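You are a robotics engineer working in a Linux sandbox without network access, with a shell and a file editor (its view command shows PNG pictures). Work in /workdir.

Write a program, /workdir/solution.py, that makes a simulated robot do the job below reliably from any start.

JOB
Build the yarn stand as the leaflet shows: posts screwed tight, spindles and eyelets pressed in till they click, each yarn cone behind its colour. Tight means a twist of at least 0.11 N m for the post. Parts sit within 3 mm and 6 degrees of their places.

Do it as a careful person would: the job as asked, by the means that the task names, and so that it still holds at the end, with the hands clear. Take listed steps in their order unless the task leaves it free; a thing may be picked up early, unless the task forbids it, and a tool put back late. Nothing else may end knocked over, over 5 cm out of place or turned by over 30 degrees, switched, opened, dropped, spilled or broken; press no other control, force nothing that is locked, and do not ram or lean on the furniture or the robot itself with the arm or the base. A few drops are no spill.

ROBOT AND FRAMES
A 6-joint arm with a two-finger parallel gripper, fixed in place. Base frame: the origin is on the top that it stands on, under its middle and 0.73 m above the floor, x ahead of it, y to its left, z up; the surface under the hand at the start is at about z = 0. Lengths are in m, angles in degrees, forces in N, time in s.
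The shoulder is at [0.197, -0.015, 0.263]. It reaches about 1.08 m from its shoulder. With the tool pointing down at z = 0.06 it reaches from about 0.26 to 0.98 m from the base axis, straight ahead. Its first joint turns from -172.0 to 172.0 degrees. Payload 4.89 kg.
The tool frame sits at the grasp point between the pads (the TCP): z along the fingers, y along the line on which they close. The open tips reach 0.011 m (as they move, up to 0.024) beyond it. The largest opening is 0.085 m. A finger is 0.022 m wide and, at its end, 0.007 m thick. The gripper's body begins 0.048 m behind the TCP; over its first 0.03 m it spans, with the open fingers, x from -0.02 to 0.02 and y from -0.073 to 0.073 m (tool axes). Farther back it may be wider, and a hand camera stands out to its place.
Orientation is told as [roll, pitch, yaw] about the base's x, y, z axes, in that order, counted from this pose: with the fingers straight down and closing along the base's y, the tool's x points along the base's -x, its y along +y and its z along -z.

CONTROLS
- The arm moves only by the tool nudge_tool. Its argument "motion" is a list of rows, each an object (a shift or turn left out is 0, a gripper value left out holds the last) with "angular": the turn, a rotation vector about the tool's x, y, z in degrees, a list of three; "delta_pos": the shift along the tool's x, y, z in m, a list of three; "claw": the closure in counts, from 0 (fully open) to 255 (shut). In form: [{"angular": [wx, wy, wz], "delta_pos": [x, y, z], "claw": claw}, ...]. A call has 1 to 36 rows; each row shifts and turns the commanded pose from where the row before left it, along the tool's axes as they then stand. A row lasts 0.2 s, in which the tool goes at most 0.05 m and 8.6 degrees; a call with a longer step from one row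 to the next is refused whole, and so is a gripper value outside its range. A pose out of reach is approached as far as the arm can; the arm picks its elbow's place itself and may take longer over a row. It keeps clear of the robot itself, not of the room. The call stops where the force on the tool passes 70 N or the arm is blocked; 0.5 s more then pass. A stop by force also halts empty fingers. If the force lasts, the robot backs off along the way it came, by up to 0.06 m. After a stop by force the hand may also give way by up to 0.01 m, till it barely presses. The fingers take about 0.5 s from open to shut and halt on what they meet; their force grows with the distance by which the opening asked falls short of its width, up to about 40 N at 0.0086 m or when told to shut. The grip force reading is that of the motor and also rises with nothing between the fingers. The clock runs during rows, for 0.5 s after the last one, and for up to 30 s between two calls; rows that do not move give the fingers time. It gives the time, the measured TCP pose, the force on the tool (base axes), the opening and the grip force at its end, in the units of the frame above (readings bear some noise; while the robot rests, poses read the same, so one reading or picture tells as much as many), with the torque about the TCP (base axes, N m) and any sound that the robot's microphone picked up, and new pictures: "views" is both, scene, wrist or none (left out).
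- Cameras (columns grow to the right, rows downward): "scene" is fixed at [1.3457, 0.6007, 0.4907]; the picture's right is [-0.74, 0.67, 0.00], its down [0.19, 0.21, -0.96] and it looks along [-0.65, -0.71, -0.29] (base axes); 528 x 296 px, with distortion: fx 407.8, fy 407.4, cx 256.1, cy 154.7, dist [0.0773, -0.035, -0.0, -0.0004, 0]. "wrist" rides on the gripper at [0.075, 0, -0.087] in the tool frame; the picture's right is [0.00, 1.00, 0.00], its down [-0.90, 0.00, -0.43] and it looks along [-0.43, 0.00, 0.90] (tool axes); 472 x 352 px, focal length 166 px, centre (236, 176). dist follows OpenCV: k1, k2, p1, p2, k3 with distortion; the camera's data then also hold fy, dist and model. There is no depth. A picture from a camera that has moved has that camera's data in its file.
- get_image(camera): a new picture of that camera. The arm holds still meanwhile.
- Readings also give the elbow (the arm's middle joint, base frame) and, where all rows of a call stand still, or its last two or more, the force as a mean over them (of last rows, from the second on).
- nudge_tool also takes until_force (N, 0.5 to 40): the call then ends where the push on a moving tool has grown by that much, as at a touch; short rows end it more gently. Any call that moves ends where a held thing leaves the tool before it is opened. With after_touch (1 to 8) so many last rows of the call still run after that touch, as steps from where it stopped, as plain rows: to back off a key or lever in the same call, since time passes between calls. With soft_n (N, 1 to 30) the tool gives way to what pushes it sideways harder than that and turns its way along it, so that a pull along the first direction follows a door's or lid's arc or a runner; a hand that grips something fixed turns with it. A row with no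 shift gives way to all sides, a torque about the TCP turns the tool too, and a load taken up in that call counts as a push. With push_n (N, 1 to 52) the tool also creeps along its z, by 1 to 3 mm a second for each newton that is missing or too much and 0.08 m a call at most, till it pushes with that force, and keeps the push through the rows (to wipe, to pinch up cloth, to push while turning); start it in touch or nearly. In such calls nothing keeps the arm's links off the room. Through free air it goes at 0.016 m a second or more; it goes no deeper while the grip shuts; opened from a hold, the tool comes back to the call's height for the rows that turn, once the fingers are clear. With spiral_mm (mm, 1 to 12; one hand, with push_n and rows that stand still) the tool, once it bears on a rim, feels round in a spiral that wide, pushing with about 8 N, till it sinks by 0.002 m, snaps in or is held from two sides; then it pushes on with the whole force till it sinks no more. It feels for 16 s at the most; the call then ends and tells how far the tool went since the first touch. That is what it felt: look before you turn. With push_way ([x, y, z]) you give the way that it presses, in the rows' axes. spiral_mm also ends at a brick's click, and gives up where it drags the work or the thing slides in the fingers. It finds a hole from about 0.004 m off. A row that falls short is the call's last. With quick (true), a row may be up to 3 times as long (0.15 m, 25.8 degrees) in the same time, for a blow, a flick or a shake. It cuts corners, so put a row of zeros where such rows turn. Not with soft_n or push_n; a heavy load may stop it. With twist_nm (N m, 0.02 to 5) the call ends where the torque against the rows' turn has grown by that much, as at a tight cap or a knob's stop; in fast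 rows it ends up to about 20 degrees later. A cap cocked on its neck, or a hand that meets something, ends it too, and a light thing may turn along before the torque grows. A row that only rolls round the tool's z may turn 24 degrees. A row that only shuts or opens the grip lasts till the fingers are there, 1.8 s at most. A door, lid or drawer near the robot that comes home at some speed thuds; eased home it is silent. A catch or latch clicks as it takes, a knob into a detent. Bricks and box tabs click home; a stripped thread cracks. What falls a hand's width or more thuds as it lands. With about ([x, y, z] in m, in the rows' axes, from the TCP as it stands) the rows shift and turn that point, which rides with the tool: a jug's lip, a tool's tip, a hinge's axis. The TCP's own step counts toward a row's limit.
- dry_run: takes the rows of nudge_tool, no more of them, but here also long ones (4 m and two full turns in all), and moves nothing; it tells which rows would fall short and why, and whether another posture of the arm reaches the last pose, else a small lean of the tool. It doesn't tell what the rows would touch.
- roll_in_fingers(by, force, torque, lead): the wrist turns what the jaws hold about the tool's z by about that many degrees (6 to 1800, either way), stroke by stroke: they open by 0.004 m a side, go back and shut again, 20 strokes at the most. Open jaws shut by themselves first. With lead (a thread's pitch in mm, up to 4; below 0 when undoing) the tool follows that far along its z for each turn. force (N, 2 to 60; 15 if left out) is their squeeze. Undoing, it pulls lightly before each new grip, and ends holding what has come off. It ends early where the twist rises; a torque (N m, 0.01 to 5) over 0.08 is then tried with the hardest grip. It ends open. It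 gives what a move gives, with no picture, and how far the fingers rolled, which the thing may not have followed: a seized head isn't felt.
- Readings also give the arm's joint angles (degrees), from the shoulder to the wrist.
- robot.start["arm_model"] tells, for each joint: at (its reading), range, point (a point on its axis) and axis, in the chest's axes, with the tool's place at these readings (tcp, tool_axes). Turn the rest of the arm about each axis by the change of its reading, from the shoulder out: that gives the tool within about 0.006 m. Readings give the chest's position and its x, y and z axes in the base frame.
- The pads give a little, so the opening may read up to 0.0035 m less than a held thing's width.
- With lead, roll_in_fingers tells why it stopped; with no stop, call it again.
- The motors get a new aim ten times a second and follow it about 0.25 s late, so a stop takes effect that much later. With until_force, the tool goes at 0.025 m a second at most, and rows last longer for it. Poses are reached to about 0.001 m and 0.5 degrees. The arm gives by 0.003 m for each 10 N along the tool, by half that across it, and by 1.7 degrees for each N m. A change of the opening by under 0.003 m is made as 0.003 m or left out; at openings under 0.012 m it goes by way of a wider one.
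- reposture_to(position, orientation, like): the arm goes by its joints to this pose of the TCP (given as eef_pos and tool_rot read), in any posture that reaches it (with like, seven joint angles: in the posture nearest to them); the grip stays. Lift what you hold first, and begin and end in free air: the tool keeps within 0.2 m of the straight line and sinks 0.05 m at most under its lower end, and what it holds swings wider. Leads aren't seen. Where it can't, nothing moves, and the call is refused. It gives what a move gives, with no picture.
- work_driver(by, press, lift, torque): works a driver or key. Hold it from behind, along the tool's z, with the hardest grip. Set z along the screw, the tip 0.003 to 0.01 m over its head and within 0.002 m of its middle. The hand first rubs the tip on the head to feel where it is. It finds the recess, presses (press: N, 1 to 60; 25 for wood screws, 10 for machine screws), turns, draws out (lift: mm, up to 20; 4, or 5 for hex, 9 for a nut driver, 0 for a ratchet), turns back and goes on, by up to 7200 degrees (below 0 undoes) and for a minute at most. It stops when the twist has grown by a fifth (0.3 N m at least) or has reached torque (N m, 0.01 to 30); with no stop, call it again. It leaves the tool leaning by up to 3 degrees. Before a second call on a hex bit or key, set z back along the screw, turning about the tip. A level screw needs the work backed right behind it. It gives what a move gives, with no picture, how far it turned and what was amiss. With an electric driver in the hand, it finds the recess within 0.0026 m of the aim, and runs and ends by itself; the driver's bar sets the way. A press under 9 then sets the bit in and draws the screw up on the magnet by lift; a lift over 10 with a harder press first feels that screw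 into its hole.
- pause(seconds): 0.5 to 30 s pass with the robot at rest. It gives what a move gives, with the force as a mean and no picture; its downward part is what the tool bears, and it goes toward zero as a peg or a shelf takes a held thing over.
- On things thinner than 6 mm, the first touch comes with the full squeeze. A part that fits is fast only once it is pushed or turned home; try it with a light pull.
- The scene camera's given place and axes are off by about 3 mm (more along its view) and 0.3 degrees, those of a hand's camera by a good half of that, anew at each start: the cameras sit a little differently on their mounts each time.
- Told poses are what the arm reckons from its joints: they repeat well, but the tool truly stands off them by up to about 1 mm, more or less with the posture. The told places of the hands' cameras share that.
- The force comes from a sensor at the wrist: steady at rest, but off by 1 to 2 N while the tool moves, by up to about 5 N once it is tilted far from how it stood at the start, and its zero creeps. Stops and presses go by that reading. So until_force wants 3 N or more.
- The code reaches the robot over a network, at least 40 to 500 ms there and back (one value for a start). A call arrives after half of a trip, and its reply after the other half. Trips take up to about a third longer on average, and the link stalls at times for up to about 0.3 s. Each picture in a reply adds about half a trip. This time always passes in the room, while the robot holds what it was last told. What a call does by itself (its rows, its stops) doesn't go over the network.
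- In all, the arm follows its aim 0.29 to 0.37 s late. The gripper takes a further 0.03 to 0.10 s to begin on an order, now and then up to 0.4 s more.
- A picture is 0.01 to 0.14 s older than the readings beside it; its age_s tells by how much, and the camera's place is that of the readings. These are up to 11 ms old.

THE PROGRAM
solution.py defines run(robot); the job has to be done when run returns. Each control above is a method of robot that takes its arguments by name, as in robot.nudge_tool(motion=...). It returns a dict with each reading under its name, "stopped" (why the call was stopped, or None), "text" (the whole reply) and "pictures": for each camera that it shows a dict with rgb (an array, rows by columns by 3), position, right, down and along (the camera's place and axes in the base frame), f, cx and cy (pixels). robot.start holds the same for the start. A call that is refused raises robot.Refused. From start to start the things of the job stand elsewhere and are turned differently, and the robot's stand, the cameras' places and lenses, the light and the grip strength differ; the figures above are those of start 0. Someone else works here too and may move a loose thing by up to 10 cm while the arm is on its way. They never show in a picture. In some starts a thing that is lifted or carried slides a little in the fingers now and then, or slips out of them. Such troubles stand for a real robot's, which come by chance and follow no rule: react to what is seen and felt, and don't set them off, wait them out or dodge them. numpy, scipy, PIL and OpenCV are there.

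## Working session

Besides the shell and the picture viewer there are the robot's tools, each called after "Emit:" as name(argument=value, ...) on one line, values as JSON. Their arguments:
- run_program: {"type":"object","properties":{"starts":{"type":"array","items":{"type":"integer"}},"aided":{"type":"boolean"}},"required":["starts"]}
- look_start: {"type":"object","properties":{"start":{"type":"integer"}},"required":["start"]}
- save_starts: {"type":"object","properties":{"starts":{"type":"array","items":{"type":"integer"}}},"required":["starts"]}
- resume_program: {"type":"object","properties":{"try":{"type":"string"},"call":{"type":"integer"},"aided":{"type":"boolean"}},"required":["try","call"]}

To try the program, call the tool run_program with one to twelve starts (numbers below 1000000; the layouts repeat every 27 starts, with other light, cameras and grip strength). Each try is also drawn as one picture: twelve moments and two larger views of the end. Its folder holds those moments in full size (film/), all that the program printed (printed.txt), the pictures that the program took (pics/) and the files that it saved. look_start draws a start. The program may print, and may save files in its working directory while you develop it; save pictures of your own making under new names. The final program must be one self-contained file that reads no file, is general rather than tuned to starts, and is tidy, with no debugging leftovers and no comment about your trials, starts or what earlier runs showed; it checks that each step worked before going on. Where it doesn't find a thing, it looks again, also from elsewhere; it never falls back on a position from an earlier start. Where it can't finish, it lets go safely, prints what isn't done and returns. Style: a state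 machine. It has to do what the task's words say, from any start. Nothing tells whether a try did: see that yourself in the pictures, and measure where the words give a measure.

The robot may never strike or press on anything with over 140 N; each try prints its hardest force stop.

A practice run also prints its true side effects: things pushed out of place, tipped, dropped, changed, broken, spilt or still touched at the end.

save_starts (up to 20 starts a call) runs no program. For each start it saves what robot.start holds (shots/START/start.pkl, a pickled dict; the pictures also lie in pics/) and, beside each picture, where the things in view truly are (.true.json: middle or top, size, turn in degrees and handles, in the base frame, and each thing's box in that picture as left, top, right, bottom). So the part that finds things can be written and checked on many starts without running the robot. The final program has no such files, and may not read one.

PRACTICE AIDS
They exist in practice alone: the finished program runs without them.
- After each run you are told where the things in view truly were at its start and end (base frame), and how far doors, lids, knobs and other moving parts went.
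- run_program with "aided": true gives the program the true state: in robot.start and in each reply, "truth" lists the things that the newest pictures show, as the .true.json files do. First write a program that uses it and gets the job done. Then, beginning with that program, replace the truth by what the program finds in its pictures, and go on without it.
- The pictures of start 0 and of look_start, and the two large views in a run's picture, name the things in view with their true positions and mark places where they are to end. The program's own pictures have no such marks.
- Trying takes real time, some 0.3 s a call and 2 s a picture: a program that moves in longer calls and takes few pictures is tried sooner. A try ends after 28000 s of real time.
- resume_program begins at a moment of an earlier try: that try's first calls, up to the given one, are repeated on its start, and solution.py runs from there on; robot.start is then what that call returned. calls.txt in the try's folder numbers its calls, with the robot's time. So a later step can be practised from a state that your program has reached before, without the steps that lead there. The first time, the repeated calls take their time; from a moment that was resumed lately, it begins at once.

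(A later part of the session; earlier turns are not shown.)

Emit:
run_program(starts=[0,1,4,17,9,22,23,3,5,13,16,24], aided=true)

```text
start 0: the program ran to its end; ended at 465 s after 300 calls; force stops 0; side effects: none; picture: runs/021_start0/film.png
truly, at the start (base frame, m): cone holder middle [0.254, -0.407, 0.027], turned -146.0 degrees; yarn cone middle [0.865, -0.392, 0.051], turned -180.0 degrees; cone holder middle [0.058, -0.396, 0.019], turned 51.0 degrees; yarn cone middle [0.78, -0.292, 0.051], turned -180.0 degrees; cone holder middle [0.259, -0.544, 0.019], turned 170.0 degrees; yarn cone middle [0.78, -0.392, 0.051], turned -180.0 degrees; cone holder middle [0.176, -0.277, 0.027], turned 94.0 degrees; yarn cone middle [0.865, -0.292, 0.051], turned -180.0 degrees; guide bar middle [0.535, -0.207, 0.015], turned -180.0 degrees; post middle [0.69, -0.437, 0.095], turned -180.0 degrees; post middle [0.62, -0.437, 0.095], turned -180.0 degrees; cone spindle middle [0.295, -0.222, 0.057], turned -180.0 degrees; cone spindle middle [0.295, -0.292, 0.057], turned -180.0 degrees; cone spindle middle [0.235, -0.222, 0.057], turned -180.0 degrees; cone spindle middle [0.235, -0.292, 0.057], turned -180.0 degrees; eyelet middle [0.885, -0.21, 0.02], turned -180.0 degrees
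truly, at the end (base frame, m): cone holder middle [0.254, -0.407, 0.027], turned -146.0 degrees; yarn cone middle [0.865, -0.392, 0.051], turned -180.0 degrees; cone holder middle [0.058, -0.396, 0.019], turned 51.0 degrees; yarn cone middle [0.78, -0.292, 0.051], turned -180.0 degrees; cone holder middle [0.259, -0.544, 0.019], turned 170.0 degrees; yarn cone middle [0.78, -0.392, 0.051], turned -180.0 degrees; cone holder middle [0.176, -0.277, 0.027], turned 94.0 degrees; yarn cone middle [0.865, -0.292, 0.051], turned -180.0 degrees; guide bar middle [0.542, -0.33, 0.177], turned -180.0 degrees; post middle [0.373, -0.33, 0.105], turned 164.0 degrees; post middle [0.709, -0.329, 0.105], turned -162.0 degrees; cone spindle middle [0.295, -0.222, 0.057], turned -180.0 degrees; cone spindle middle [0.295, -0.292, 0.057], turned -180.0 degrees; cone spindle middle [0.235, -0.222, 0.057], turned -180.0 degrees; cone spindle middle [0.235, -0.292, 0.057], turned -180.0 degrees; eyelet middle [0.437, -0.33, 0.185], turned 140.0 degrees
The yarn stand is built.

start 1: the program ran to its end; ended at 504 s after 330 calls; force stops 0; side effects: none; picture: runs/021_start1/film.png
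truly, at the start (base frame, m): cone holder middle [0.398, -0.115, 0.027], turned 112.0 degrees; yarn cone middle [0.965, -0.342, 0.051], turned -180.0 degrees; cone holder middle [0.227, -0.378, 0.019], turned -134.0 degrees; yarn cone middle [0.88, -0.242, 0.051], turned -180.0 degrees; cone holder middle [0.312, -0.532, 0.019], turned 88.0 degrees; yarn cone middle [0.88, -0.342, 0.051], turned -180.0 degrees; cone holder middle [0.33, -0.328, 0.027], turned -109.0 degrees; yarn cone middle [0.965, -0.242, 0.051], turned -180.0 degrees; guide bar middle [0.635, -0.157, 0.015], turned -180.0 degrees; post middle [0.79, -0.387, 0.095], turned -180.0 degrees; post middle [0.72, -0.387, 0.095], turned -180.0 degrees; cone spindle middle [0.395, -0.172, 0.057], turned -180.0 degrees; cone spindle middle [0.395, -0.242, 0.057], turned -180.0 degrees; cone spindle middle [0.335, -0.172, 0.057], turned -180.0 degrees; cone spindle middle [0.335, -0.242, 0.057], turned -180.0 degrees; eyelet middle [0.985, -0.16, 0.02], turned -180.0 degrees
truly, at the end (base frame, m): cone holder middle [0.398, -0.115, 0.027], turned 112.0 degrees; yarn cone middle [0.965, -0.342, 0.051], turned -180.0 degrees; yarn cone middle [0.88, -0.242, 0.051], turned -180.0 degrees; cone holder middle [0.312, -0.532, 0.019], turned 88.0 degrees; yarn cone middle [0.88, -0.342, 0.051], turned -180.0 degrees; cone holder middle [0.33, -0.328, 0.027], turned -109.0 degrees; yarn cone middle [0.965, -0.242, 0.051], turned -180.0 degrees; guide bar middle [0.64, -0.28, 0.177], turned -179.0 degrees; post middle [0.472, -0.281, 0.105], turned 178.0 degrees; post middle [0.808, -0.279, 0.105], turned -163.0 degrees; cone spindle middle [0.395, -0.172, 0.057], turned -180.0 degrees; cone spindle middle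 [0.395, -0.242, 0.057], turned -180.0 degrees; cone spindle middle [0.335, -0.172, 0.057], turned -180.0 degrees; cone spindle middle [0.335, -0.242, 0.057], turned -180.0 degrees; eyelet middle [0.535, -0.281, 0.185], turned 141.0 degrees; eyelet middle [0.605, -0.28, 0.185], turned -154.0 degrees
The yarn stand is built.

start 4: the program ran to its end; ended at 592 s after 374 calls; force stops 0; side effects: none; picture: runs/021_start4/film.png
truly, at the start (base frame, m): cone holder middle [0.492, -0.135, 0.024], turned -81.0 degrees; yarn cone middle [0.723, -0.712, 0.051], turned 135.0 degrees; cone holder middle [0.145, -0.45, 0.019], turned -161.0 degrees; yarn cone middle [0.734, -0.581, 0.051], turned 135.0 degrees; cone holder middle [0.346, -0.395, 0.027], turned -63.0 degrees; yarn cone middle [0.663, -0.652, 0.051], turned 135.0 degrees; cone holder middle [0.303, -0.162, 0.027], turned -11.0 degrees; yarn cone middle [0.794, -0.641, 0.051], turned 135.0 degrees; guide bar middle [0.633, -0.342, 0.015], turned 133.0 degrees; post middle [0.568, -0.62, 0.095], turned 135.0 degrees; post middle [0.518, -0.571, 0.095], turned 135.0 degrees; cone spindle middle [0.441, -0.189, 0.057], turned 135.0 degrees; cone spindle middle [0.391, -0.238, 0.057], turned 135.0 degrees; cone spindle middle [0.398, -0.146, 0.057], turned 135.0 degrees; cone spindle middle [0.349, -0.196, 0.057], turned 135.0 degrees; eyelet middle [0.866, -0.598, 0.02], turned 135.0 degrees
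truly, at the end (base frame, m): cone holder middle [0.492, -0.135, 0.024], turned -82.0 degrees; yarn cone middle [0.723, -0.712, 0.051], turned 135.0 degrees; cone holder middle [0.145, -0.45, 0.019], turned -161.0 degrees; yarn cone middle [0.734, -0.581, 0.051], turned 135.0 degrees; cone holder middle [0.346, -0.395, 0.027], turned -63.0 degrees; yarn cone middle [0.663, -0.652, 0.051], turned 135.0 degrees; cone holder middle [0.303, -0.162, 0.027], turned -11.0 degrees; yarn cone middle [0.794, -0.641, 0.051], turned 135.0 degrees; guide bar middle [0.538, -0.436, 0.177], turned 135.0 degrees; post middle [0.42, -0.318, 0.105], turned 145.0 degrees; post middle [0.657, -0.556, 0.105], turned 145.0 degrees; cone spindle middle [0.441, -0.189, 0.057], turned 135.0 degrees; cone spindle middle [0.391, -0.238, 0.057], turned 135.0 degrees; cone spindle middle [0.398, -0.146, 0.057], turned 135.0 degrees; cone spindle middle [0.349, -0.196, 0.057], turned 135.0 degrees; eyelet middle [0.464, -0.362, 0.185], turned -169.0 degrees
The yarn stand is built.

start 17: the program ran to its end; ended at 652 s after 376 calls; force stops 1, the hardest at 70 N; side effects: none; picture: runs/021_start17/film.png
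truly, at the start (base frame, m): cone holder middle [0.665, 0.03, 0.027], turned 125.0 degrees; yarn cone middle [0.853, 0.299, 0.051], turned -135.0 degrees; cone holder middle [0.274, -0.129, 0.023], turned 106.0 degrees; yarn cone middle [0.723, 0.31, 0.051], turned -135.0 degrees; cone holder middle [0.578, -0.292, 0.019], turned 42.0 degrees; yarn cone middle [0.793, 0.239, 0.051], turned -135.0 degrees; cone holder middle [0.357, -0.321, 0.019], turned 80.0 degrees; yarn cone middle [0.783, 0.37, 0.051], turned -135.0 degrees; guide bar middle [0.289, 0.171, 0.007], turned -153.0 degrees; post middle [0.762, 0.144, 0.095], turned -135.0 degrees; post middle [0.712, 0.094, 0.095], turned -135.0 degrees; cone spindle middle [0.33, 0.016, 0.057], turned -135.0 degrees; cone spindle middle [0.38, -0.033, 0.057], turned -135.0 degrees; cone spindle middle [0.288, -0.026, 0.057], turned -135.0 degrees; cone spindle middle [0.337, -0.076, 0.057], turned -135.0 degrees; eyelet middle [0.739, 0.442, 0.02], turned -135.0 degrees
truly, at the end (base frame, m): cone holder middle [0.665, 0.03, 0.027], turned 125.0 degrees; yarn cone middle [0.854, 0.299, 0.051], turned -135.0 degrees; cone holder middle [0.274, -0.129, 0.023], turned 106.0 degrees; yarn cone middle [0.723, 0.31, 0.051], turned -135.0 degrees; cone holder middle [0.578, -0.292, 0.019], turned 42.0 degrees; yarn cone middle [0.794, 0.239, 0.051], turned -135.0 degrees; cone holder middle [0.357, -0.321, 0.019], turned 80.0 degrees; yarn cone middle [0.783, 0.37, 0.051], turned -135.0 degrees; guide bar middle [0.579, 0.113, 0.177], turned -135.0 degrees; post middle [0.461, -0.006, 0.105], turned -166.0 degrees; post middle [0.697, 0.233, 0.105], turned -110.0 degrees; cone spindle middle [0.33, 0.016, 0.057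], turned -135.0 degrees; cone spindle middle [0.38, -0.033, 0.057], turned -135.0 degrees; cone spindle middle [0.288, -0.026, 0.057], turned -135.0 degrees; cone spindle middle [0.338, -0.076, 0.057], turned -135.0 degrees; eyelet middle [0.505, 0.039, 0.185], turned -180.0 degrees
The yarn stand is built.

start 9: the program ran to its end; ended at 1009 s after 622 calls; force stops 1, the hardest at 70 N; side effects: none; picture: runs/021_start9/film.png
truly, at the start (base frame, m): cone holder middle [0.286, -0.381, 0.027], turned -164.0 degrees; yarn cone middle [0.865, -0.342, 0.051], turned -180.0 degrees; cone holder middle [0.102, -0.246, 0.019], turned 67.0 degrees; yarn cone middle [0.78, -0.242, 0.051], turned -180.0 degrees; cone holder middle [0.564, -0.406, 0.027], turned 6.0 degrees; yarn cone middle [0.78, -0.342, 0.051], turned -180.0 degrees; cone holder middle [0.24, -0.491, 0.019], turned -97.0 degrees; yarn cone middle [0.865, -0.242, 0.051], turned -180.0 degrees; guide bar middle [0.513, -0.143, 0.015], turned -12.0 degrees; post middle [0.69, -0.387, 0.095], turned -180.0 degrees; post middle [0.62, -0.387, 0.095], turned -180.0 degrees; cone spindle middle [0.295, -0.172, 0.057], turned -180.0 degrees; cone spindle middle [0.295, -0.242, 0.057], turned -180.0 degrees; cone spindle middle [0.235, -0.172, 0.057], turned -180.0 degrees; cone spindle middle [0.235, -0.242, 0.057], turned -180.0 degrees; eyelet middle [0.885, -0.16, 0.02], turned -180.0 degrees
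truly, at the end (base frame, m): cone holder middle [0.287, -0.382, 0.027], turned -164.0 degrees; yarn cone middle [0.866, -0.343, 0.051], turned 180.0 degrees; cone holder middle [0.102, -0.246, 0.019], turned 67.0 degrees; yarn cone middle [0.781, -0.243, 0.051], turned 180.0 degrees; cone holder middle [0.565, -0.407, 0.027], turned 6.0 degrees; yarn cone middle [0.781, -0.343, 0.051], turned 180.0 degrees; cone holder middle [0.24, -0.491, 0.019], turned -97.0 degrees; yarn cone middle [0.866, -0.243, 0.051], turned 180.0 degrees; guide bar middle [0.543, -0.284, 0.177], turned 0.0 degrees; post middle [0.374, -0.284, 0.105], turned 166.0 degrees; post middle [0.71, -0.282, 0.105], turned -164.0 degrees; cone spindle middle [0.296, -0.173, 0.057], turned 180.0 degrees; cone spindle middle [0.296, -0.243, 0.057], turned 180.0 degrees; cone spindle middle [0.236, -0.173, 0.057], turned 180.0 degrees; cone spindle middle [0.236, -0.243, 0.057], turned 180.0 degrees; eyelet middle [0.437, -0.284, 0.185], turned 141.0 degrees
The yarn stand is built.

start 22: the program ran to its end; ended at 721 s after 417 calls; force stops 0; side effects: none; picture: runs/021_start22/film.png
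truly, at the start (base frame, m): cone holder middle [0.518, -0.399, 0.027], turned -89.0 degrees; yarn cone middle [0.965, -0.342, 0.051], turned -180.0 degrees; cone holder middle [0.408, -0.034, 0.019], turned 89.0 degrees; yarn cone middle [0.88, -0.242, 0.051], turned -180.0 degrees; cone holder middle [0.18, -0.344, 0.019], turned 92.0 degrees; yarn cone middle [0.88, -0.342, 0.051], turned -180.0 degrees; cone holder middle [0.346, -0.523, 0.019], turned -81.0 degrees; yarn cone middle [0.965, -0.242, 0.051], turned -180.0 degrees; guide bar middle [0.635, -0.157, 0.015], turned -180.0 degrees; post middle [0.79, -0.387, 0.095], turned -180.0 degrees; post middle [0.72, -0.387, 0.095], turned -180.0 degrees; cone spindle middle [0.395, -0.172, 0.057], turned -180.0 degrees; cone spindle middle [0.395, -0.242, 0.057], turned -180.0 degrees; cone spindle middle [0.335, -0.172, 0.057], turned -180.0 degrees; cone spindle middle [0.335, -0.242, 0.057], turned -180.0 degrees; eyelet middle [0.985, -0.16, 0.02], turned -180.0 degrees
truly, at the end (base frame, m): cone holder middle [0.518, -0.399, 0.027], turned -89.0 degrees; yarn cone middle [0.965, -0.342, 0.051], turned -180.0 degrees; cone holder middle [0.408, -0.031, 0.019], turned 90.0 degrees; yarn cone middle [0.88, -0.242, 0.051], turned -180.0 degrees; cone holder middle [0.18, -0.344, 0.019], turned 92.0 degrees; yarn cone middle [0.88, -0.342, 0.051], turned -180.0 degrees; cone holder middle [0.346, -0.523, 0.019], turned -81.0 degrees; yarn cone middle [0.965, -0.242, 0.051], turned -180.0 degrees; guide bar middle [0.638, -0.279, 0.177], turned 0.0 degrees; post middle [0.471, -0.28, 0.105], turned 177.0 degrees; post middle [0.807, -0.279, 0.105], turned -164.0 degrees; cone spindle middle [0.395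, -0.172, 0.057], turned -180.0 degrees; cone spindle middle [0.395, -0.242, 0.057], turned -180.0 degrees; cone spindle middle [0.335, -0.172, 0.057], turned -180.0 degrees; cone spindle middle [0.335, -0.242, 0.057], turned -180.0 degrees; eyelet middle [0.533, -0.279, 0.185], turned 140.0 degrees
The yarn stand is built.

start 23: the program ran to its end; ended at 858 s after 464 calls; force stops 0; side effects: none; picture: runs/021_start23/film.png
truly, at the start (base frame, m): yarn cone middle [0.815, -0.392, 0.051], turned -180.0 degrees; cone holder middle [0.396, -0.43, 0.027], turned -124.0 degrees; yarn cone middle [0.73, -0.292, 0.051], turned -180.0 degrees; cone holder middle [0.169, -0.421, 0.027], turned -80.0 degrees; yarn cone middle [0.73, -0.392, 0.051], turned -180.0 degrees; yarn cone middle [0.815, -0.292, 0.051], turned -180.0 degrees; guide bar middle [0.485, -0.207, 0.015], turned -180.0 degrees; post middle [0.64, -0.437, 0.095], turned -180.0 degrees; post middle [0.57, -0.437, 0.095], turned -180.0 degrees; cone spindle middle [0.245, -0.222, 0.057], turned -180.0 degrees; cone spindle middle [0.245, -0.292, 0.057], turned -180.0 degrees; cone spindle middle [0.185, -0.222, 0.057], turned -180.0 degrees; cone spindle middle [0.185, -0.292, 0.057], turned -180.0 degrees; eyelet middle [0.835, -0.21, 0.02], turned -180.0 degrees; eyelet middle [0.795, -0.21, 0.02], turned 180.0 degrees; eyelet middle [0.755, -0.21, 0.02], turned 180.0 degrees
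truly, at the end (base frame, m): cone holder middle [0.23, -0.561, 0.019], turned -29.0 degrees; yarn cone middle [0.815, -0.392, 0.051], turned -180.0 degrees; cone holder middle [0.396, -0.43, 0.027], turned -124.0 degrees; yarn cone middle [0.73, -0.292, 0.051], turned -180.0 degrees; cone holder middle [0.169, -0.421, 0.027], turned -80.0 degrees; yarn cone middle [0.73, -0.392, 0.051], turned -180.0 degrees; cone holder middle [0.213, -0.643, 0.019], turned -171.0 degrees; yarn cone middle [0.815, -0.292, 0.051], turned -180.0 degrees; guide bar middle [0.49, -0.329, 0.177], turned 180.0 degrees; post middle [0.322, -0.329, 0.105], turned 167.0 degrees; post middle [0.658, -0.329, 0.105], turned -164.0 degrees; cone spindle middle [0.245, -0.222, 0.057], turned -180.0 degrees; cone spindle middle [0.245, -0.292, 0.057], turned -180.0 degrees; cone spindle middle [0.185, -0.222, 0.057], turned -180.0 degrees; cone spindle middle [0.185, -0.292, 0.057], turned -180.0 degrees; eyelet middle [0.385, -0.329, 0.185], turned 140.0 degrees
The yarn stand is built.

start 3: the program ran to its end; ended at 3323 s after 1446 calls; force stops 0; side effects: none; picture: runs/021_start3/film.png
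truly, at the start (base frame, m): cone holder middle [0.238, -0.416, 0.019], turned -124.0 degrees; yarn cone middle [0.965, -0.392, 0.051], turned 180.0 degrees; cone holder middle [0.482, -0.137, 0.019], turned 2.0 degrees; yarn cone middle [0.88, -0.292, 0.051], turned 180.0 degrees; cone holder middle [0.377, -0.551, 0.019], turned 106.0 degrees; yarn cone middle [0.88, -0.392, 0.051], turned 180.0 degrees; cone holder middle [0.385, -0.467, 0.027], turned -177.0 degrees; yarn cone middle [0.965, -0.292, 0.051], turned 180.0 degrees; guide bar middle [0.635, -0.207, 0.015], turned 180.0 degrees; post middle [0.79, -0.437, 0.095], turned 180.0 degrees; post middle [0.72, -0.437, 0.095], turned 180.0 degrees; cone spindle middle [0.395, -0.222, 0.057], turned 180.0 degrees; cone spindle middle [0.395, -0.292, 0.057], turned 180.0 degrees; cone spindle middle [0.335, -0.222, 0.057], turned 180.0 degrees; cone spindle middle [0.335, -0.292, 0.057], turned 180.0 degrees; eyelet middle [0.985, -0.21, 0.02], turned 180.0 degrees
truly, at the end (base frame, m): cone holder middle [0.606, -0.331, 0.049], turned -74.0 degrees; yarn cone middle [0.745, -0.331, 0.081], turned 164.0 degrees; cone holder middle [0.746, -0.331, 0.049], turned -61.0 degrees; yarn cone middle [0.675, -0.331, 0.081], turned -130.0 degrees; cone holder middle [0.676, -0.331, 0.049], turned -35.0 degrees; yarn cone middle [0.605, -0.33, 0.081], turned -36.0 degrees; cone holder middle [0.536, -0.33, 0.049], turned -165.0 degrees; yarn cone middle [1.133, -0.252, 0.022], turned -171.0 degrees; guide bar middle [0.641, -0.331, 0.177], turned 180.0 degrees; post middle [0.473, -0.33, 0.105], turned 174.0 degrees; post middle [0.809, -0.331, 0.105], turned -164.0 degrees; cone spindle middle [0.536, -0.33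, 0.065], turned 139.0 degrees; eyelet middle [0.536, -0.331, 0.185], turned 118.0 degrees; eyelet middle [0.606, -0.331, 0.185], turned 160.0 degrees; eyelet middle [0.676, -0.331, 0.185], turned 114.0 degrees; eyelet middle [0.746, -0.331, 0.185], turned -155.0 degrees
   SKIPPED yellow yarn cone at -105 mm from the middle of the base
The yarn stand is built.

start 5: the program ran to its end; ended at 6352 s after 2434 calls; force stops 3, the hardest at 77 N; side effects: ys cone4 was dropped, not set down; ys cone2 was dropped, not set down; ys cone3 was dropped, not set down; ys cone1 was dropped, not set down; picture: runs/021_start5/film.png
truly, at the start (base frame, m): cone holder middle [0.29, -0.268, 0.027], turned 78.0 degrees; yarn cone middle [0.965, -0.392, 0.051], turned -180.0 degrees; cone holder middle [0.215, -0.525, 0.019], turned -48.0 degrees; yarn cone middle [0.88, -0.292, 0.051], turned -180.0 degrees; cone holder middle [0.297, -0.543, 0.019], turned 51.0 degrees; yarn cone middle [0.88, -0.392, 0.051], turned -180.0 degrees; cone holder middle [0.314, -0.403, 0.027], turned 111.0 degrees; yarn cone middle [0.965, -0.292, 0.051], turned -180.0 degrees; guide bar middle [0.8, -0.133, 0.012], turned -171.0 degrees; post middle [0.79, -0.437, 0.095], turned -180.0 degrees; post middle [0.72, -0.437, 0.095], turned -180.0 degrees; cone spindle middle [0.395, -0.222, 0.057], turned -180.0 degrees; cone spindle middle [0.395, -0.292, 0.057], turned -180.0 degrees; cone spindle middle [0.335, -0.222, 0.057], turned -180.0 degrees; cone spindle middle [0.335, -0.292, 0.057], turned -180.0 degrees; eyelet middle [0.985, -0.21, 0.02], turned -180.0 degrees
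truly, at the end (base frame, m): yarn cone middle [0.622, -0.018, 0.022], turned 152.0 degrees; cone holder middle [0.606, -0.329, 0.049], turned -34.0 degrees; yarn cone middle [0.675, -0.328, 0.081], turned 166.0 degrees; cone holder middle [0.676, -0.329, 0.049], turned 165.0 degrees; yarn cone middle [0.605, -0.33, 0.081], turned -46.0 degrees; cone holder middle [0.746, -0.329, 0.049], turned 72.0 degrees; yarn cone middle [0.537, -0.328, 0.081], turned -115.0 degrees; guide bar middle [0.641, -0.329, 0.177], turned 180.0 degrees; post middle [0.473, -0.329, 0.105], turned 171.0 degrees; post middle [0.809, -0.329, 0.105], turned -156.0 degrees; cone spindle middle [0.746, -0.329, 0.065], turned -170.0 degrees; cone spindle middle [0.606, -0.329, 0.065], turned 176.0 degrees; eyelet middle [0.94, -0.144, 0.01], turned -31.0 degrees; eyelet middle [0.536, -0.329, 0.185], turned -147.0 degrees; eyelet middle [0.746, -0.329, 0.185], turned -158.0 degrees; eyelet middle [0.676, -0.329, 0.185], turned -68.0 degrees
   SKIPPED white yarn cone at +105 mm from the middle of the base
   SKIPPED eyelet at -35 mm from the middle of the base
The yarn stand is built.

start 13: the program ran to its end; ended at 4744 s after 1699 calls; force stops 1, the hardest at 165 N; side effects: ys cone1 was dropped, not set down; ys cone4 was dropped, not set down; ys cone3 was dropped, not set down; ys cone2 was dropped, not set down; pressed on workbench with the arm or base; picture: runs/021_start13/film.png
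truly, at the start (base frame, m): cone holder middle [0.244, -0.559, 0.019], turned 150.0 degrees; yarn cone middle [0.865, -0.392, 0.051], turned -180.0 degrees; cone holder middle [0.309, -0.434, 0.027], turned 172.0 degrees; yarn cone middle [0.78, -0.292, 0.051], turned -180.0 degrees; cone holder middle [0.384, -0.424, 0.027], turned -130.0 degrees; yarn cone middle [0.78, -0.392, 0.051], turned -180.0 degrees; cone holder middle [0.128, -0.261, 0.019], turned -54.0 degrees; yarn cone middle [0.865, -0.292, 0.051], turned -180.0 degrees; guide bar middle [0.535, -0.207, 0.015], turned -180.0 degrees; post middle [0.69, -0.437, 0.095], turned -180.0 degrees; post middle [0.62, -0.437, 0.095], turned -180.0 degrees; cone spindle middle [0.295, -0.222, 0.057], turned -180.0 degrees; cone spindle middle [0.295, -0.292, 0.057], turned -180.0 degrees; cone spindle middle [0.235, -0.222, 0.057], turned -180.0 degrees; cone spindle middle [0.235, -0.292, 0.057], turned -180.0 degrees; eyelet middle [0.885, -0.21, 0.02], turned -180.0 degrees
truly, at the end (base frame, m): cone holder middle [0.576, -0.331, 0.049], turned -142.0 degrees; yarn cone middle [0.646, -0.329, 0.081], turned 130.0 degrees; cone holder middle [0.437, -0.332, 0.049], turned -152.0 degrees; yarn cone middle [0.575, -0.331, 0.081], turned -168.0 degrees; yarn cone middle [0.507, -0.333, 0.081], turned 127.0 degrees; cone holder middle [0.507, -0.332, 0.049], turned 135.0 degrees; yarn cone middle [0.436, -0.334, 0.081], turned 180.0 degrees; guide bar middle [0.542, -0.332, 0.177], turned -180.0 degrees; post middle [0.374, -0.332, 0.105], turned 165.0 degrees; post middle [0.71, -0.33, 0.105], turned -165.0 degrees; eyelet middle [0.507, -0.332, 0.185], turned 69.0 degrees; eyelet middle [0.672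, -0.305, 0.04], turned 133.0 degrees; eyelet middle [0.577, -0.332, 0.185], turned -179.0 degrees; eyelet middle [0.647, -0.331, 0.185], turned 113.0 degrees; stand base middle [0.542, -0.319, 0.019], turned -180.0 degrees
   SKIPPED eyelet at -105 mm from the middle of the base
The yarn stand is built.

start 16: the program ran to its end; ended at 2449 s after 1124 calls; force stops 0; side effects: none; picture: runs/021_start16/film.png
truly, at the start (base frame, m): cone holder middle [0.374, -0.539, 0.019], turned 69.0 degrees; yarn cone middle [0.965, -0.342, 0.051], turned 180.0 degrees; cone holder middle [0.196, -0.162, 0.019], turned 98.0 degrees; yarn cone middle [0.88, -0.242, 0.051], turned 180.0 degrees; cone holder middle [0.366, -0.379, 0.027], turned 31.0 degrees; yarn cone middle [0.88, -0.342, 0.051], turned 180.0 degrees; cone holder middle [0.246, -0.359, 0.019], turned -84.0 degrees; yarn cone middle [0.965, -0.242, 0.051], turned 180.0 degrees; guide bar middle [0.635, -0.157, 0.015], turned 180.0 degrees; post middle [0.79, -0.387, 0.095], turned 180.0 degrees; post middle [0.72, -0.387, 0.095], turned 180.0 degrees; cone spindle middle [0.395, -0.172, 0.057], turned 180.0 degrees; cone spindle middle [0.395, -0.242, 0.057], turned 180.0 degrees; cone spindle middle [0.335, -0.172, 0.057], turned 180.0 degrees; cone spindle middle [0.335, -0.242, 0.057], turned 180.0 degrees; eyelet middle [0.985, -0.16, 0.02], turned 180.0 degrees
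truly, at the end (base frame, m): cone holder middle [0.534, -0.28, 0.049], turned 3.0 degrees; yarn cone middle [0.742, -0.279, 0.081], turned -155.0 degrees; cone holder middle [0.604, -0.28, 0.049], turned 149.0 degrees; yarn cone middle [0.673, -0.28, 0.081], turned -169.0 degrees; cone holder middle [0.743, -0.28, 0.049], turned -4.0 degrees; yarn cone middle [0.603, -0.279, 0.081], turned -171.0 degrees; cone holder middle [0.674, -0.28, 0.049], turned -28.0 degrees; yarn cone middle [0.535, -0.279, 0.081], turned 92.0 degrees; guide bar middle [0.639, -0.281, 0.177], turned -180.0 degrees; post middle [0.471, -0.28, 0.105], turned 178.0 degrees; post middle [0.807, -0.28, 0.105], turned -164.0 degrees; eyelet middle [0.534, -0.281, 0.185], turned 113.0 degrees; eyelet middle [0.604, -0.281, 0.185], turned 179.0 degrees; eyelet middle [0.674, -0.281, 0.185], turned -164.0 degrees; eyelet middle [0.744, -0.281, 0.185], turned 110.0 degrees; stand base middle [0.639, -0.268, 0.019], turned -180.0 degrees
The yarn stand is built.

start 24: the program ran to its end; ended at 3193 s after 1440 calls; force stops 0; side effects: ys cone4 was dropped, not set down; ys cone1 was dropped, not set down; ys cone2 was dropped, not set down; ys cone3 was dropped, not set down; picture: runs/021_start24/film.png
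truly, at the start (base frame, m): cone holder middle [0.497, -0.44, 0.027], turned -144.0 degrees; yarn cone middle [0.965, -0.392, 0.051], turned -180.0 degrees; cone holder middle [0.282, -0.413, 0.027], turned 9.0 degrees; yarn cone middle [0.88, -0.292, 0.051], turned -180.0 degrees; cone holder middle [0.36, -0.59, 0.019], turned -174.0 degrees; yarn cone middle [0.88, -0.392, 0.051], turned -180.0 degrees; cone holder middle [0.228, -0.55, 0.019], turned 26.0 degrees; yarn cone middle [0.965, -0.292, 0.051], turned -180.0 degrees; guide bar middle [0.635, -0.207, 0.015], turned -180.0 degrees; post middle [0.79, -0.437, 0.095], turned -180.0 degrees; post middle [0.72, -0.437, 0.095], turned -180.0 degrees; cone spindle middle [0.395, -0.222, 0.057], turned -180.0 degrees; cone spindle middle [0.395, -0.292, 0.057], turned -180.0 degrees; cone spindle middle [0.335, -0.222, 0.057], turned -180.0 degrees; cone spindle middle [0.335, -0.292, 0.057], turned -180.0 degrees; eyelet middle [0.985, -0.21, 0.02], turned -180.0 degrees
truly, at the end (base frame, m): cone holder middle [0.745, -0.33, 0.049], turned -153.0 degrees; yarn cone middle [0.746, -0.33, 0.081], turned 117.0 degrees; cone holder middle [0.535, -0.33, 0.049], turned 56.0 degrees; yarn cone middle [0.674, -0.33, 0.081], turned 170.0 degrees; cone holder middle [0.675, -0.33, 0.049], turned -18.0 degrees; yarn cone middle [0.604, -0.329, 0.081], turned -133.0 degrees; cone holder middle [0.605, -0.33, 0.049], turned 57.0 degrees; yarn cone middle [0.535, -0.329, 0.081], turned -34.0 degrees; guide bar middle [0.64, -0.33, 0.177], turned 180.0 degrees; post middle [0.472, -0.33, 0.105], turned 176.0 degrees; post middle [0.808, -0.33, 0.105], turned -163.0 degrees; eyelet middle [0.535, -0.33, 0.185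], turned 170.0 degrees; eyelet middle [0.605, -0.33, 0.185], turned 112.0 degrees; eyelet middle [0.675, -0.33, 0.185], turned 133.0 degrees; eyelet middle [0.745, -0.33, 0.185], turned 116.0 degrees; stand base middle [0.64, -0.318, 0.019], turned 180.0 degrees
The yarn stand is built.
```

```bash
cd /workdir && cat dev/lg.sh && for s in 13 5 9 17; do echo "== $s"; grep -n '^   !' runs/021_start$s/log.txt | grep -v -e "snap None" -e "click None" -e "twist" | cut -c1-260; done
```

```text
#!/bin/bash
# lg.sh run from_time to_time
awk -v a=$2 -v b=$3 '/^ *[0-9]+\.[0-9] [A-Z]/{t=$1} t>=a && t<=b' runs/$1/log.txt | grep -vE "line up|probe|press [0-9]|base base|hand |route|RETRY|NEXT_STEP|placing value|grasp miss|lowered|turned |INSERT|LOWER|CARRY" | awk '/ examine /{if(++k%3!=0)next} {print}' | sed -e 's/\[0. 0. 0. 0. 0. 0.\] //; s/ from the middle of the base//' | uniq | cut -c1-${4:-135}
== 13
245:   ! 495.7 thud None
300:   ! 599.1 thud None
355:   ! 701.2 thud None
410:   ! 806.1 thud None
475:   ! 1025.7 None stopped in row 2: the force on the tool passed its limit at 165 N (the readings are from after the stop); the commanded pose is now the measured one
502:   ! 1029.6 None stopped in row 1: the arm was blocked (forearm on something outside); the commanded pose is now the measured one
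567:   ! 1178.2 thud None
622:   ! 1270.4 thud None
677:   ! 1359.5 thud None
761:   ! 1576.4 thud None
925:   ! 1896.1 thud None
1042:   ! 2155.6 thud None
1100:   ! 2248.0 thud None
== 5
254:   ! 385.5 thud None
310:   ! 469.3 thud None
370:   ! 588.0 thud None
454:   ! 773.3 thud None
517:   ! 891.6 thud None
552:   ! 968.7 thud None
607:   ! 1038.9 thud None
738:   ! 1304.7 thud None
1263:   ! 3009.2 thud None
1463:   ! 3407.2 thud None
1497:   ! 3495.6 None stopped in row 1: the force on the tool passed its limit at 70 N (the readings are from after the stop); the commanded pose is now the measured one
2398:   ! 5787.2 None stopped in row 22: the held thing left the tool; the commanded pose is now the measured one
2419:   ! 5859.1 None stopped in row 31: the force on the tool passed its limit at 70 N (the readings are from after the stop); the commanded pose is now the measured one
2577:   ! 6241.8 None stopped in row 1: the force on the tool passed its limit at 77 N (the readings are from after the stop); the commanded pose is now the measured one
2594:   ! 6258.7 thud None
== 9
120:   ! 254.7 thud None
161:   ! 310.9 thud None
203:   ! 378.6 thud None
409:   ! 740.5 None stopped in row 1: the force on the tool passed its limit at 70 N (the readings are from after the stop); the commanded pose is now the measured one
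== 17
132:   ! 329.5 None stopped in row 13: the force on the tool passed its limit at 70 N (the readings are from after the stop); the commanded pose is now the measured one
```

```bash
cd /workdir && sed -n 440,520p runs/021_start13/log.txt | cut -c1-200; grep -n -E " (10[0-3][0-9])\.[0-9]" runs/021_start13/calls.txt | cut -c1-260 | head -40
```

```text
   TROUBLE the cone holder is hemmed in
 896.8 RETRY 
 896.8 FIND cone holder at -35 mm from the middle of the base
   route 6+1 rows of 16, room 0.040 ends 0.001
   route 1+1 rows of 12, room 0.040 ends 0.012
   route 1+1 rows of 6, room 0.040 ends 0.012
   route 1+1 rows of 6, room 0.040 ends 0.012
   route 1+1 rows of 7, room 0.040 ends 0.012
   route 1+1 rows of 5, room 0.040 ends 0.012
   found cone holder 0.39(0.152 -0.273) 0.18(0.583 -0.338)X 0.17(0.654 -0.343)X 0.13(0.447 -0.342)X
   leads 0.54(0.144 -0.277) 0.36(0.177 -0.265)
   route 1+4 rows of 21, room 0.035 ends 0.012
   route 4+4 rows of 27, room 0.029 ends 0.012
   route 4+4 rows of 15, room 0.033 ends 0.012
   examined 0.80 0.80 0.80 lean 111 [ 143.09 -273.36   15.83]
   #97 examine cone holder q 0.80 [0. 0. 0. 0. 0. 0.] err [ 1.09 -1.36 -0.17]
   #98 examine cone holder q 0.80 [0. 0. 0. 0. 0. 0.] err [ 1.09 -1.36 -0.17]
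   #99 examine cone holder q 0.80 [0. 0. 0. 0. 0. 0.] err [ 1.09 -1.36 -0.17]
   grasp value -0.0246 tilt 22 op 0.064 roll -132 span 0.242
   route 5+5 rows of 18, room 0.036 ends 0.012
   grasp value -0.0246 tilt 22 op 0.064 roll -132 span 0.242
   route 5+5 rows of 18, room 0.036 ends 0.012
   route 5+5 rows of 18, room 0.036 ends 0.012
   #100 refit cone holder q 0.84 [ 0.18 -0.02  0.07  0.11 -0.04  0.  ] err [ 1.07 -1.32 -0.36]
 989.8 TAKE 
   #101 refit cone holder q 0.77 [-0.05 -0.14  0.01  0.03  0.07 -0.  ] err [ 1.14 -1.43 -0.42]
   grasp miss [-0.32  0.52  0.42]
   gripped 0.0436 of 0.0440 30.5 [ 0.46 -0.69  1.35] [0.07 0.05 0.02]
1003.3 SET_DOWN 
   set down worth -0.0030
   route 7+7 rows of 32, room 0.036 ends 0.008
   route 7+7 rows of 32, room 0.036 ends 0.008
   in hand 0.88 0.00 0.00 0
   #102 hand cone holder q 0.88 [ 0.29 -0.19 -0.35  0.02  0.01  0.  ] err [ 0.95  1.22 -0.83]
   route 6+4 rows of 16, room 0.040 ends 0.012
   ! 1025.7 None stopped in row 2: the force on the tool passed its limit at 165 N (the readings are from after the stop); the commanded pose is now the measured one
   ERROR Traceback (most recent call last):
  File "solution.py", line 2013, in run
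    state = getattr(self, state.name.lower())()
  File "solution.py", line 2255, in set_down
    if not bench.examine(thing):
           ~~~~~~~~~~~~~^^^^^^^
  File "solution.py", line 1861, in examine
    views = [self.look_at(middle, 0.15 + 0.3 * shape.height, heading + side) for side in (90, 270, 0)]
             ~~~~~~~~~~~~^^^^^^^^^^^^^^^^^^^^^^^^^^^^^^^^^^^^^^^^^^^^^^^^^^^
  File "solution.py", line 1720, in look_at
    self.travel(min(options, key=lambda o: o[0])[1], load, FULL_OPENING)
    ~~~~~~~~~~~^^^^^^^^^^^^^^^^^^^^^^^^^^^^^^^^^^^^^^^^^^^^^^^^^^^^^^^^^
  File "solution.py", line 1689, in travel
    arm.follow(route[max(here - 2, 0):here][::-1] or route[:1])
    ~~~~~~~~~~^^^^^^^^^^^^^^^^^^^^^^^^^^^^^^^^^^^^^^^^^^^^^^^^^
  File "solution.py", line 1087, in follow
    self.read(self.robot.nudge_tool(motion=rows, **options))
              ~~~~~~~~~~~~~~~~~~~~~^^^^^^^^^^^^^^^^^^^^^^^^
    return self._answer()
           ~~~~~~~~~~~~^^
Refused: row 1 steps farther than a row can; nothing moved

1025.7 RETRY 
   ! 1029.6 None stopped in row 1: the arm was blocked (forearm on something outside); the commanded pose is now the measured one
1032.5 FIND cone holder at -35 mm from the middle of the base
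   grasp value 0.0233 tilt 30 op 0.043 roll 13 span 0.485
   route 7+5 rows of 39, room 0.040 ends -0.004
   grasp value 0.0233 tilt 30 op 0.043 roll 13 span 0.485
   route 7+5 rows of 39, room 0.040 ends -0.004
   route 7+5 rows of 39, room 0.040 ends -0.004
   #103 refit cone holder q 0.00 [-0.08 -0.08  0.09  0.02 -0.13 -0.  ] err [-168.69    5.34    6.94]
   route 5+4 rows of 24, room 0.040 ends 0.012
   route 4+4 rows of 27, room 0.040 ends 0.012
   route 4+4 rows of 16, room 0.040 ends 0.012
   examined  lean 30 [593.19 -68.53  25.92]
   #104 examine cone holder q 0.00 [ 0.  0.  0.  0.  0. -0.] err [-168.81    5.47    6.92]
   #105 examine cone holder q 0.00 [ 0.  0.  0.  0.  0. -0.] err [-168.81    5.47    6.92]
   #106 examine cone holder q 0.00 [ 0.  0.  0.  0.  0. -0.] err [-168.81    5.47    6.92]
   route 4+1 rows of 17, room 0.040 ends 0.012
   route 1+1 rows of 12, room 0.040 ends 0.012
   route 1+1 rows of 6, room 0.040 ends 0.012
   route 1+1 rows of 6, room 0.040 ends 0.012
439:439 1000.1 s nudge_tool
440:440 1001.5 s pause
441:441 1003.3 s nudge_tool
442:442 1004.6 s dry_run
443:443 1013.2 s nudge_tool
444:444 1014.6 s nudge_tool
445:445 1015.0 s get_image
446:446 1016.6 s nudge_tool
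447:447 1019.8 s nudge_tool
448:448 1021.3 s nudge_tool
449:449 1022.9 s nudge_tool
450:450 1025.7 s nudge_tool
451:451 1029.6 s nudge_tool
452:452 1032.5 s nudge_tool
453:453 1033.3 s dry_run
454:454 1034.1 s dry_run
```

```bash
cd /workdir && sed -n 1485,1503p runs/021_start5/log.txt | cut -c1-200; echo ...; sed -n 2392,2425p runs/021_start5/log.txt | cut -c1-200; echo ...; sed -n 2565,2596p runs/021_start5/log.txt | cut -c1-200; echo ==9;  sed -n 395,415p runs/021_start9/log.txt | cut -c1-200; echo ==17; sed -n 100,140p runs/021_start17/log.txt | cut -c1-200
```

```text
   route 5+5 rows of 6, room 0.040 ends 0.012
   examined 0.66 0.66 0.67 lean 2 [514.24 -70.28  10.04]
   #439 examine eyelet q 0.67 [0. 0. 0. 0. 0. 0.] err [-471.76  139.72   -9.96]
   #440 examine eyelet q 0.67 [0. 0. 0. 0. 0. 0.] err [-471.76  139.72   -9.96]
   #441 examine eyelet q 0.67 [0. 0. 0. 0. 0. 0.] err [-471.76  139.72   -9.96]
   grasp value 0.0239 tilt 0 op 0.042 roll -86 span 0.340
   route 6+6 rows of 7, room 0.040 ends 0.012
   grasp value 0.0239 tilt 0 op 0.042 roll -86 span 0.340
   route 6+6 rows of 7, room 0.040 ends 0.012
   route 6+6 rows of 7, room 0.040 ends 0.012
   #442 refit eyelet q 0.67 [ 0.13 -0.05 -0.    0.    0.    0.  ] err [-471.63  139.67   -9.97]
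3494.6 TAKE 
   ! 3495.6 None stopped in row 1: the force on the tool passed its limit at 70 N (the readings are from after the stop); the commanded pose is now the measured one
   TROUBLE the fingers met something on their way down
3496.8 RETRY 
3498.8 FIND eyelet at +35 mm from the middle of the base
   grasp value 0.0235 tilt 0 op 0.042 roll -56 span 0.340
   route 4+6 rows of 8, room 0.040 ends 0.012
   grasp value 0.0235 tilt 0 op 0.042 roll -56 span 0.340
...
   grasp miss [-0.04 -0.46  0.23]
   gripped 0.0216 of 0.0218 46.9 [-0.6  -0.49  0.3 ] [ 0.1  -0.14 -0.02]
5780.6 SET_DOWN 
   set down worth 0.0144
   route 6+7 rows of 17, room 0.040 ends 0.012
   route 6+7 rows of 17, room 0.040 ends 0.012
   ! 5787.2 None stopped in row 22: the held thing left the tool; the commanded pose is now the measured one
   TROUBLE the eyelet slipped out of the fingers
5787.2 RETRY 
5787.2 FIND eyelet at -105 mm from the middle of the base
   route 6+1 rows of 37, room 0.040 ends 0.012
   route 1+1 rows of 12, room 0.040 ends 0.012
   route 1+1 rows of 6, room 0.040 ends 0.012
   route 1+1 rows of 6, room 0.040 ends 0.012
   route 1+1 rows of 7, room 0.040 ends 0.012
   route 1+1 rows of 5, room 0.040 ends 0.012
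   found eyelet 0.48(0.859 -0.204) 0.38(0.988 -0.204) 0.36(0.333 -0.294) 0.34(0.983 -0.183) 0.29(0.943 -0.184) 0.29(0.913 -0.183)
   leads 0.44(0.813 -0.150) 0.32(0.591 -0.054) 0.25(0.543 -0.404) 0.24(0.859 -0.204) 0.22(0.579 -0.428) 0.20(0.549 -0.078)
   route 1+5 rows of 14, room 0.040 ends 0.012
   route 5+5 rows of 27, room 0.040 ends 0.012
   route 5+5 rows of 16, room 0.040 ends 0.012
   examined 0.34 0.38 0.23 lean 85 [ 807.45 -153.02   13.96]
   #811 examine eyelet q 0.38 [0. 0. 0. 0. 0. 0.] err [-132.55   -9.02    3.96]
   #812 examine eyelet q 0.38 [0. 0. 0. 0. 0. 0.] err [-132.55   -9.02    3.96]
   #813 examine eyelet q 0.38 [0. 0. 0. 0. 0. 0.] err [-132.55   -9.02    3.96]
   route 5+5 rows of 10, room 0.040 ends 0.012
   route 5+5 rows of 27, room 0.040 ends 0.012
   ! 5859.1 None stopped in row 31: the force on the tool passed its limit at 70 N (the readings are from after the stop); the commanded pose is now the measured one
   route 1+5 rows of 12, room 0.040 ends 0.012
   examined 0.20 0.24 0.21 lean 74 [571.33 -42.41  11.22]
   #814 examine eyelet q 0.24 [0. 0. 0. 0. 0. 0.] err [-368.67  101.59    1.22]
   #815 examine eyelet q 0.24 [0. 0. 0. 0. 0. 0.] err [-368.67  101.59    1.22]
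   #816 examine eyelet q 0.24 [0. 0. 0. 0. 0. 0.] err [-368.67  101.59    1.22]
   route 5+5 rows of 23, room 0.040 ends 0.012
...
   leads 0.69(0.593 -0.074) 0.63(0.605 -0.004) 0.39(1.001 -0.442) 0.28(0.595 -0.028) 0.27(0.509 -0.406) 0.26(0.471 -0.410)
   route 1+5 rows of 23, room 0.040 ends 0.012
   route 5+5 rows of 27, room 0.040 ends 0.012
   route 5+5 rows of 16, room 0.040 ends 0.012
   examined 0.65 0.65 0.65 lean 3 [588.84 -74.41   9.81]
   #863 examine eyelet q 0.65 [0. 0. 0. 0. 0. 0.] err [-351.16   69.59   -0.19]
   #864 examine eyelet q 0.65 [0. 0. 0. 0. 0. 0.] err [-351.16   69.59   -0.19]
   #865 examine eyelet q 0.65 [0. 0. 0. 0. 0. 0.] err [-351.16   69.59   -0.19]
   grasp value 0.0240 tilt 0 op 0.042 roll -43 span 0.417
   grasp value 0.0240 tilt 0 op 0.042 roll -43 span 0.417
   #866 refit eyelet q 0.55 [-1.16 -0.83  0.01  0.    0.    0.  ] err [-352.33   68.76   -0.18]
6240.6 TAKE 
   ! 6241.8 None stopped in row 1: the force on the tool passed its limit at 77 N (the readings are from after the stop); the commanded pose is now the measured one
   TROUBLE the fingers met something on their way down
6243.1 RETRY 
6245.2 FIND eyelet at -105 mm from the middle of the base
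   grasp value 0.0236 tilt 0 op 0.042 roll -73 span 0.416
   route 4+6 rows of 9, room 0.040 ends 0.012
   grasp value 0.0236 tilt 0 op 0.042 roll -73 span 0.416
   route 4+6 rows of 9, room 0.040 ends 0.012
   route 4+6 rows of 9, room 0.040 ends 0.012
   #867 refit eyelet q 0.68 [-2.   -1.87 -0.01  0.    0.    0.  ] err [-353.56   66.32   -0.19]
6249.7 TAKE 
   #868 refit eyelet q 0.65 [-0.01  0.45  0.1   0.    0.    0.  ] err [-353.92   66.6    -0.09]
   grasp miss [ 0.52 -0.5  -0.41]
   gripped 0.0204 of 0.0220 46.2 [-0.2  -0.78  0.4 ] [ 0.14 -0.06 -0.05]
6255.4 CARRY 
   placing value 0.0066
   route 7+1 rows of 12, room 0.040 ends 0.012
   ! 6258.7 thud None
   FLUNG after 11 of 13 at [ 543.41 -290.28  266.22]
   TROUBLE the eyelet slipped out of the fingers
==9
   press 9.0 z -0.1 [-4.5  3.  19.7] False
   press 11.5 z -0.1 [-3.2  1.8 23.7] False
   press 14.0 z -0.2 [-3.6  2.3 27.7] False
   press 16.5 z -0.2 [-5.3  3.4 34. ] False
   press 19.0 z -0.2 [-6.1  3.7 38.4] False
   press 21.5 z -0.2 [-7.2  4.8 44.8] False
   press 24.0 z -0.2 [-8.6  5.4 49.1] False
 733.1 CHECK 
   #95 base base q 0.74 [ 0.77 -0.32  0.   -0.    0.   -0.01]  
   #95 check eyelet q 0.63 [-0.44 -0.74  1.92  0.17 -0.36 -0.  ] err [-240.96 -121.78  166.67]
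 733.1 TAMP 
   press 4.0 z 0.0 [-0.2 -0.2  8.2] False
   press 6.5 z 0.0 [-3.1  2.1 13.1] False
   press 9.0 z 0.0 [-2.4  1.  18.5] False
   ! 740.5 None stopped in row 1: the force on the tool passed its limit at 70 N (the readings are from after the stop); the commanded pose is now the measured one
   press 11.5 z -0.3 [-1.   0.6  3.4] False
 743.6 CHECK 
   #96 base base q 0.74 [-0.15  0.03  0.    0.   -0.    0.05]  
   #96 check eyelet q 0.60 [ 0.11  0.26  2.62 -0.22 -0.1  -0.  ] err [-240.52 -120.59  167.37]
 743.6 NEXT_STEP 
 743.6 FIND eyelet at +35 mm from the middle of the base
==17
   route 1+1 rows of 10, room 0.027 ends 0.012
   route 1+1 rows of 10, room 0.027 ends 0.012
   #20 refit guide bar q 0.95 [ 0.13  0.19 -0.58  0.   -0.   -0.06] err [-0.69 -0.03 -0.69]
   grasp value 0.0232 tilt 0 op 0.050 roll -18 span 0.152
   route 1+6 rows of 2, room 0.040 ends 0.012
   route 1+6 rows of 2, room 0.040 ends 0.012
   #21 refit guide bar q 0.89 [ 0.15 -0.13  0.37 -0.   -0.   -0.02] err [-0.5  -0.08 -0.32]
 273.4 TAKE 
   #22 refit guide bar q 0.81 [-0.34 -0.13  0.17  0.    0.    0.  ] err [-0.74 -0.36 -0.15]
   grasp miss [ 0.04  0.06 -0.26]
   gripped 0.0301 of 0.0300 41.1 [-0.35 -0.01  0.71] [-0.02  0.    0.01]
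   shades [0.25 0.23] [0.25 0.23]
 281.5 LAY_OUT 
   lay out worth 0.0702 of 102
   route 9+7 rows of 12, room 0.040 ends 0.012
   in hand 0.84 0.00 0.00 0
   #23 hand guide bar q 0.84 [ 0.82  0.14  0.02  0.   -0.31 -0.04] err [ 0.1  -0.06 -0.24]
 296.2 TURN_OVER 
   #24 refit guide bar q 0.89 [-0.29  0.17 -0.15 -0.    0.11 -0.02] err [-0.6   0.47 -0.38]
   route 6+6 rows of 12, room 0.040 ends 0.012
   #25 refit guide bar q 0.92 [ 0.28  0.12  0.08  0.    0.   -0.01] err [-0.58  0.77 -0.3 ]
   grasp miss [-0.2  -0.04  0.14]
   gripped 0.0301 of 0.0300 41.6 [0.35 0.33 0.33] [0.03 0.06 0.04]
   raised [ 0.3  1.  -2.1] [ 0.    0.   -0.07] 0.0301 26
   foot [ 0.    0.   -1.03] [ 0.2  1.3 -1.6]
   laying [-0.4  1.1  4. ] [ 0.31 -0.09 -0.06] 0.0301
   laying [-0.3  1.6  1. ] [ 0.09 -0.07 -0.05] 0.0301
   laying [ 0.4  0.9 -0.1] [ 0.25 -0.07 -0.01] 0.0301
   laying [0.4 1.  0.1] [ 0.2  -0.06  0.02] 0.0301
   laying [ 0.2 -0.4  0.7] [ 0.26 -0.06  0.02] 0.0301
   laying [-0.1  0.9  0. ] [ 0.14 -0.12  0.03] 0.0301
   laying [ 0.2  0.8 -0.1] [ 0.09 -0.04  0.04] 0.0294
   ! 329.5 None stopped in row 13: the force on the tool passed its limit at 70 N (the readings are from after the stop); the commanded pose is now the measured one
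   laid [-0.6  0.7 -2.3] [-0.24 -0.01  0.01] 0.0294 [356.1 185.1  24.3] 27
 333.3 FIND guide bar at +0 mm from the middle of the base
   grasp value 0.0237 tilt 0 op 0.050 roll -37 span 0.380
   route 6+6 rows of 9, room 0.040 ends 0.012
   grasp value 0.0237 tilt 0 op 0.050 roll -37 span 0.380
   route 6+1 rows of 10, room 0.040 ends 0.012
   route 6+1 rows of 10, room 0.040 ends 0.012
   #28 refit guide bar q 0.86 [ 5.82  0.14 -0.38  0.   -0.    0.22]  
```

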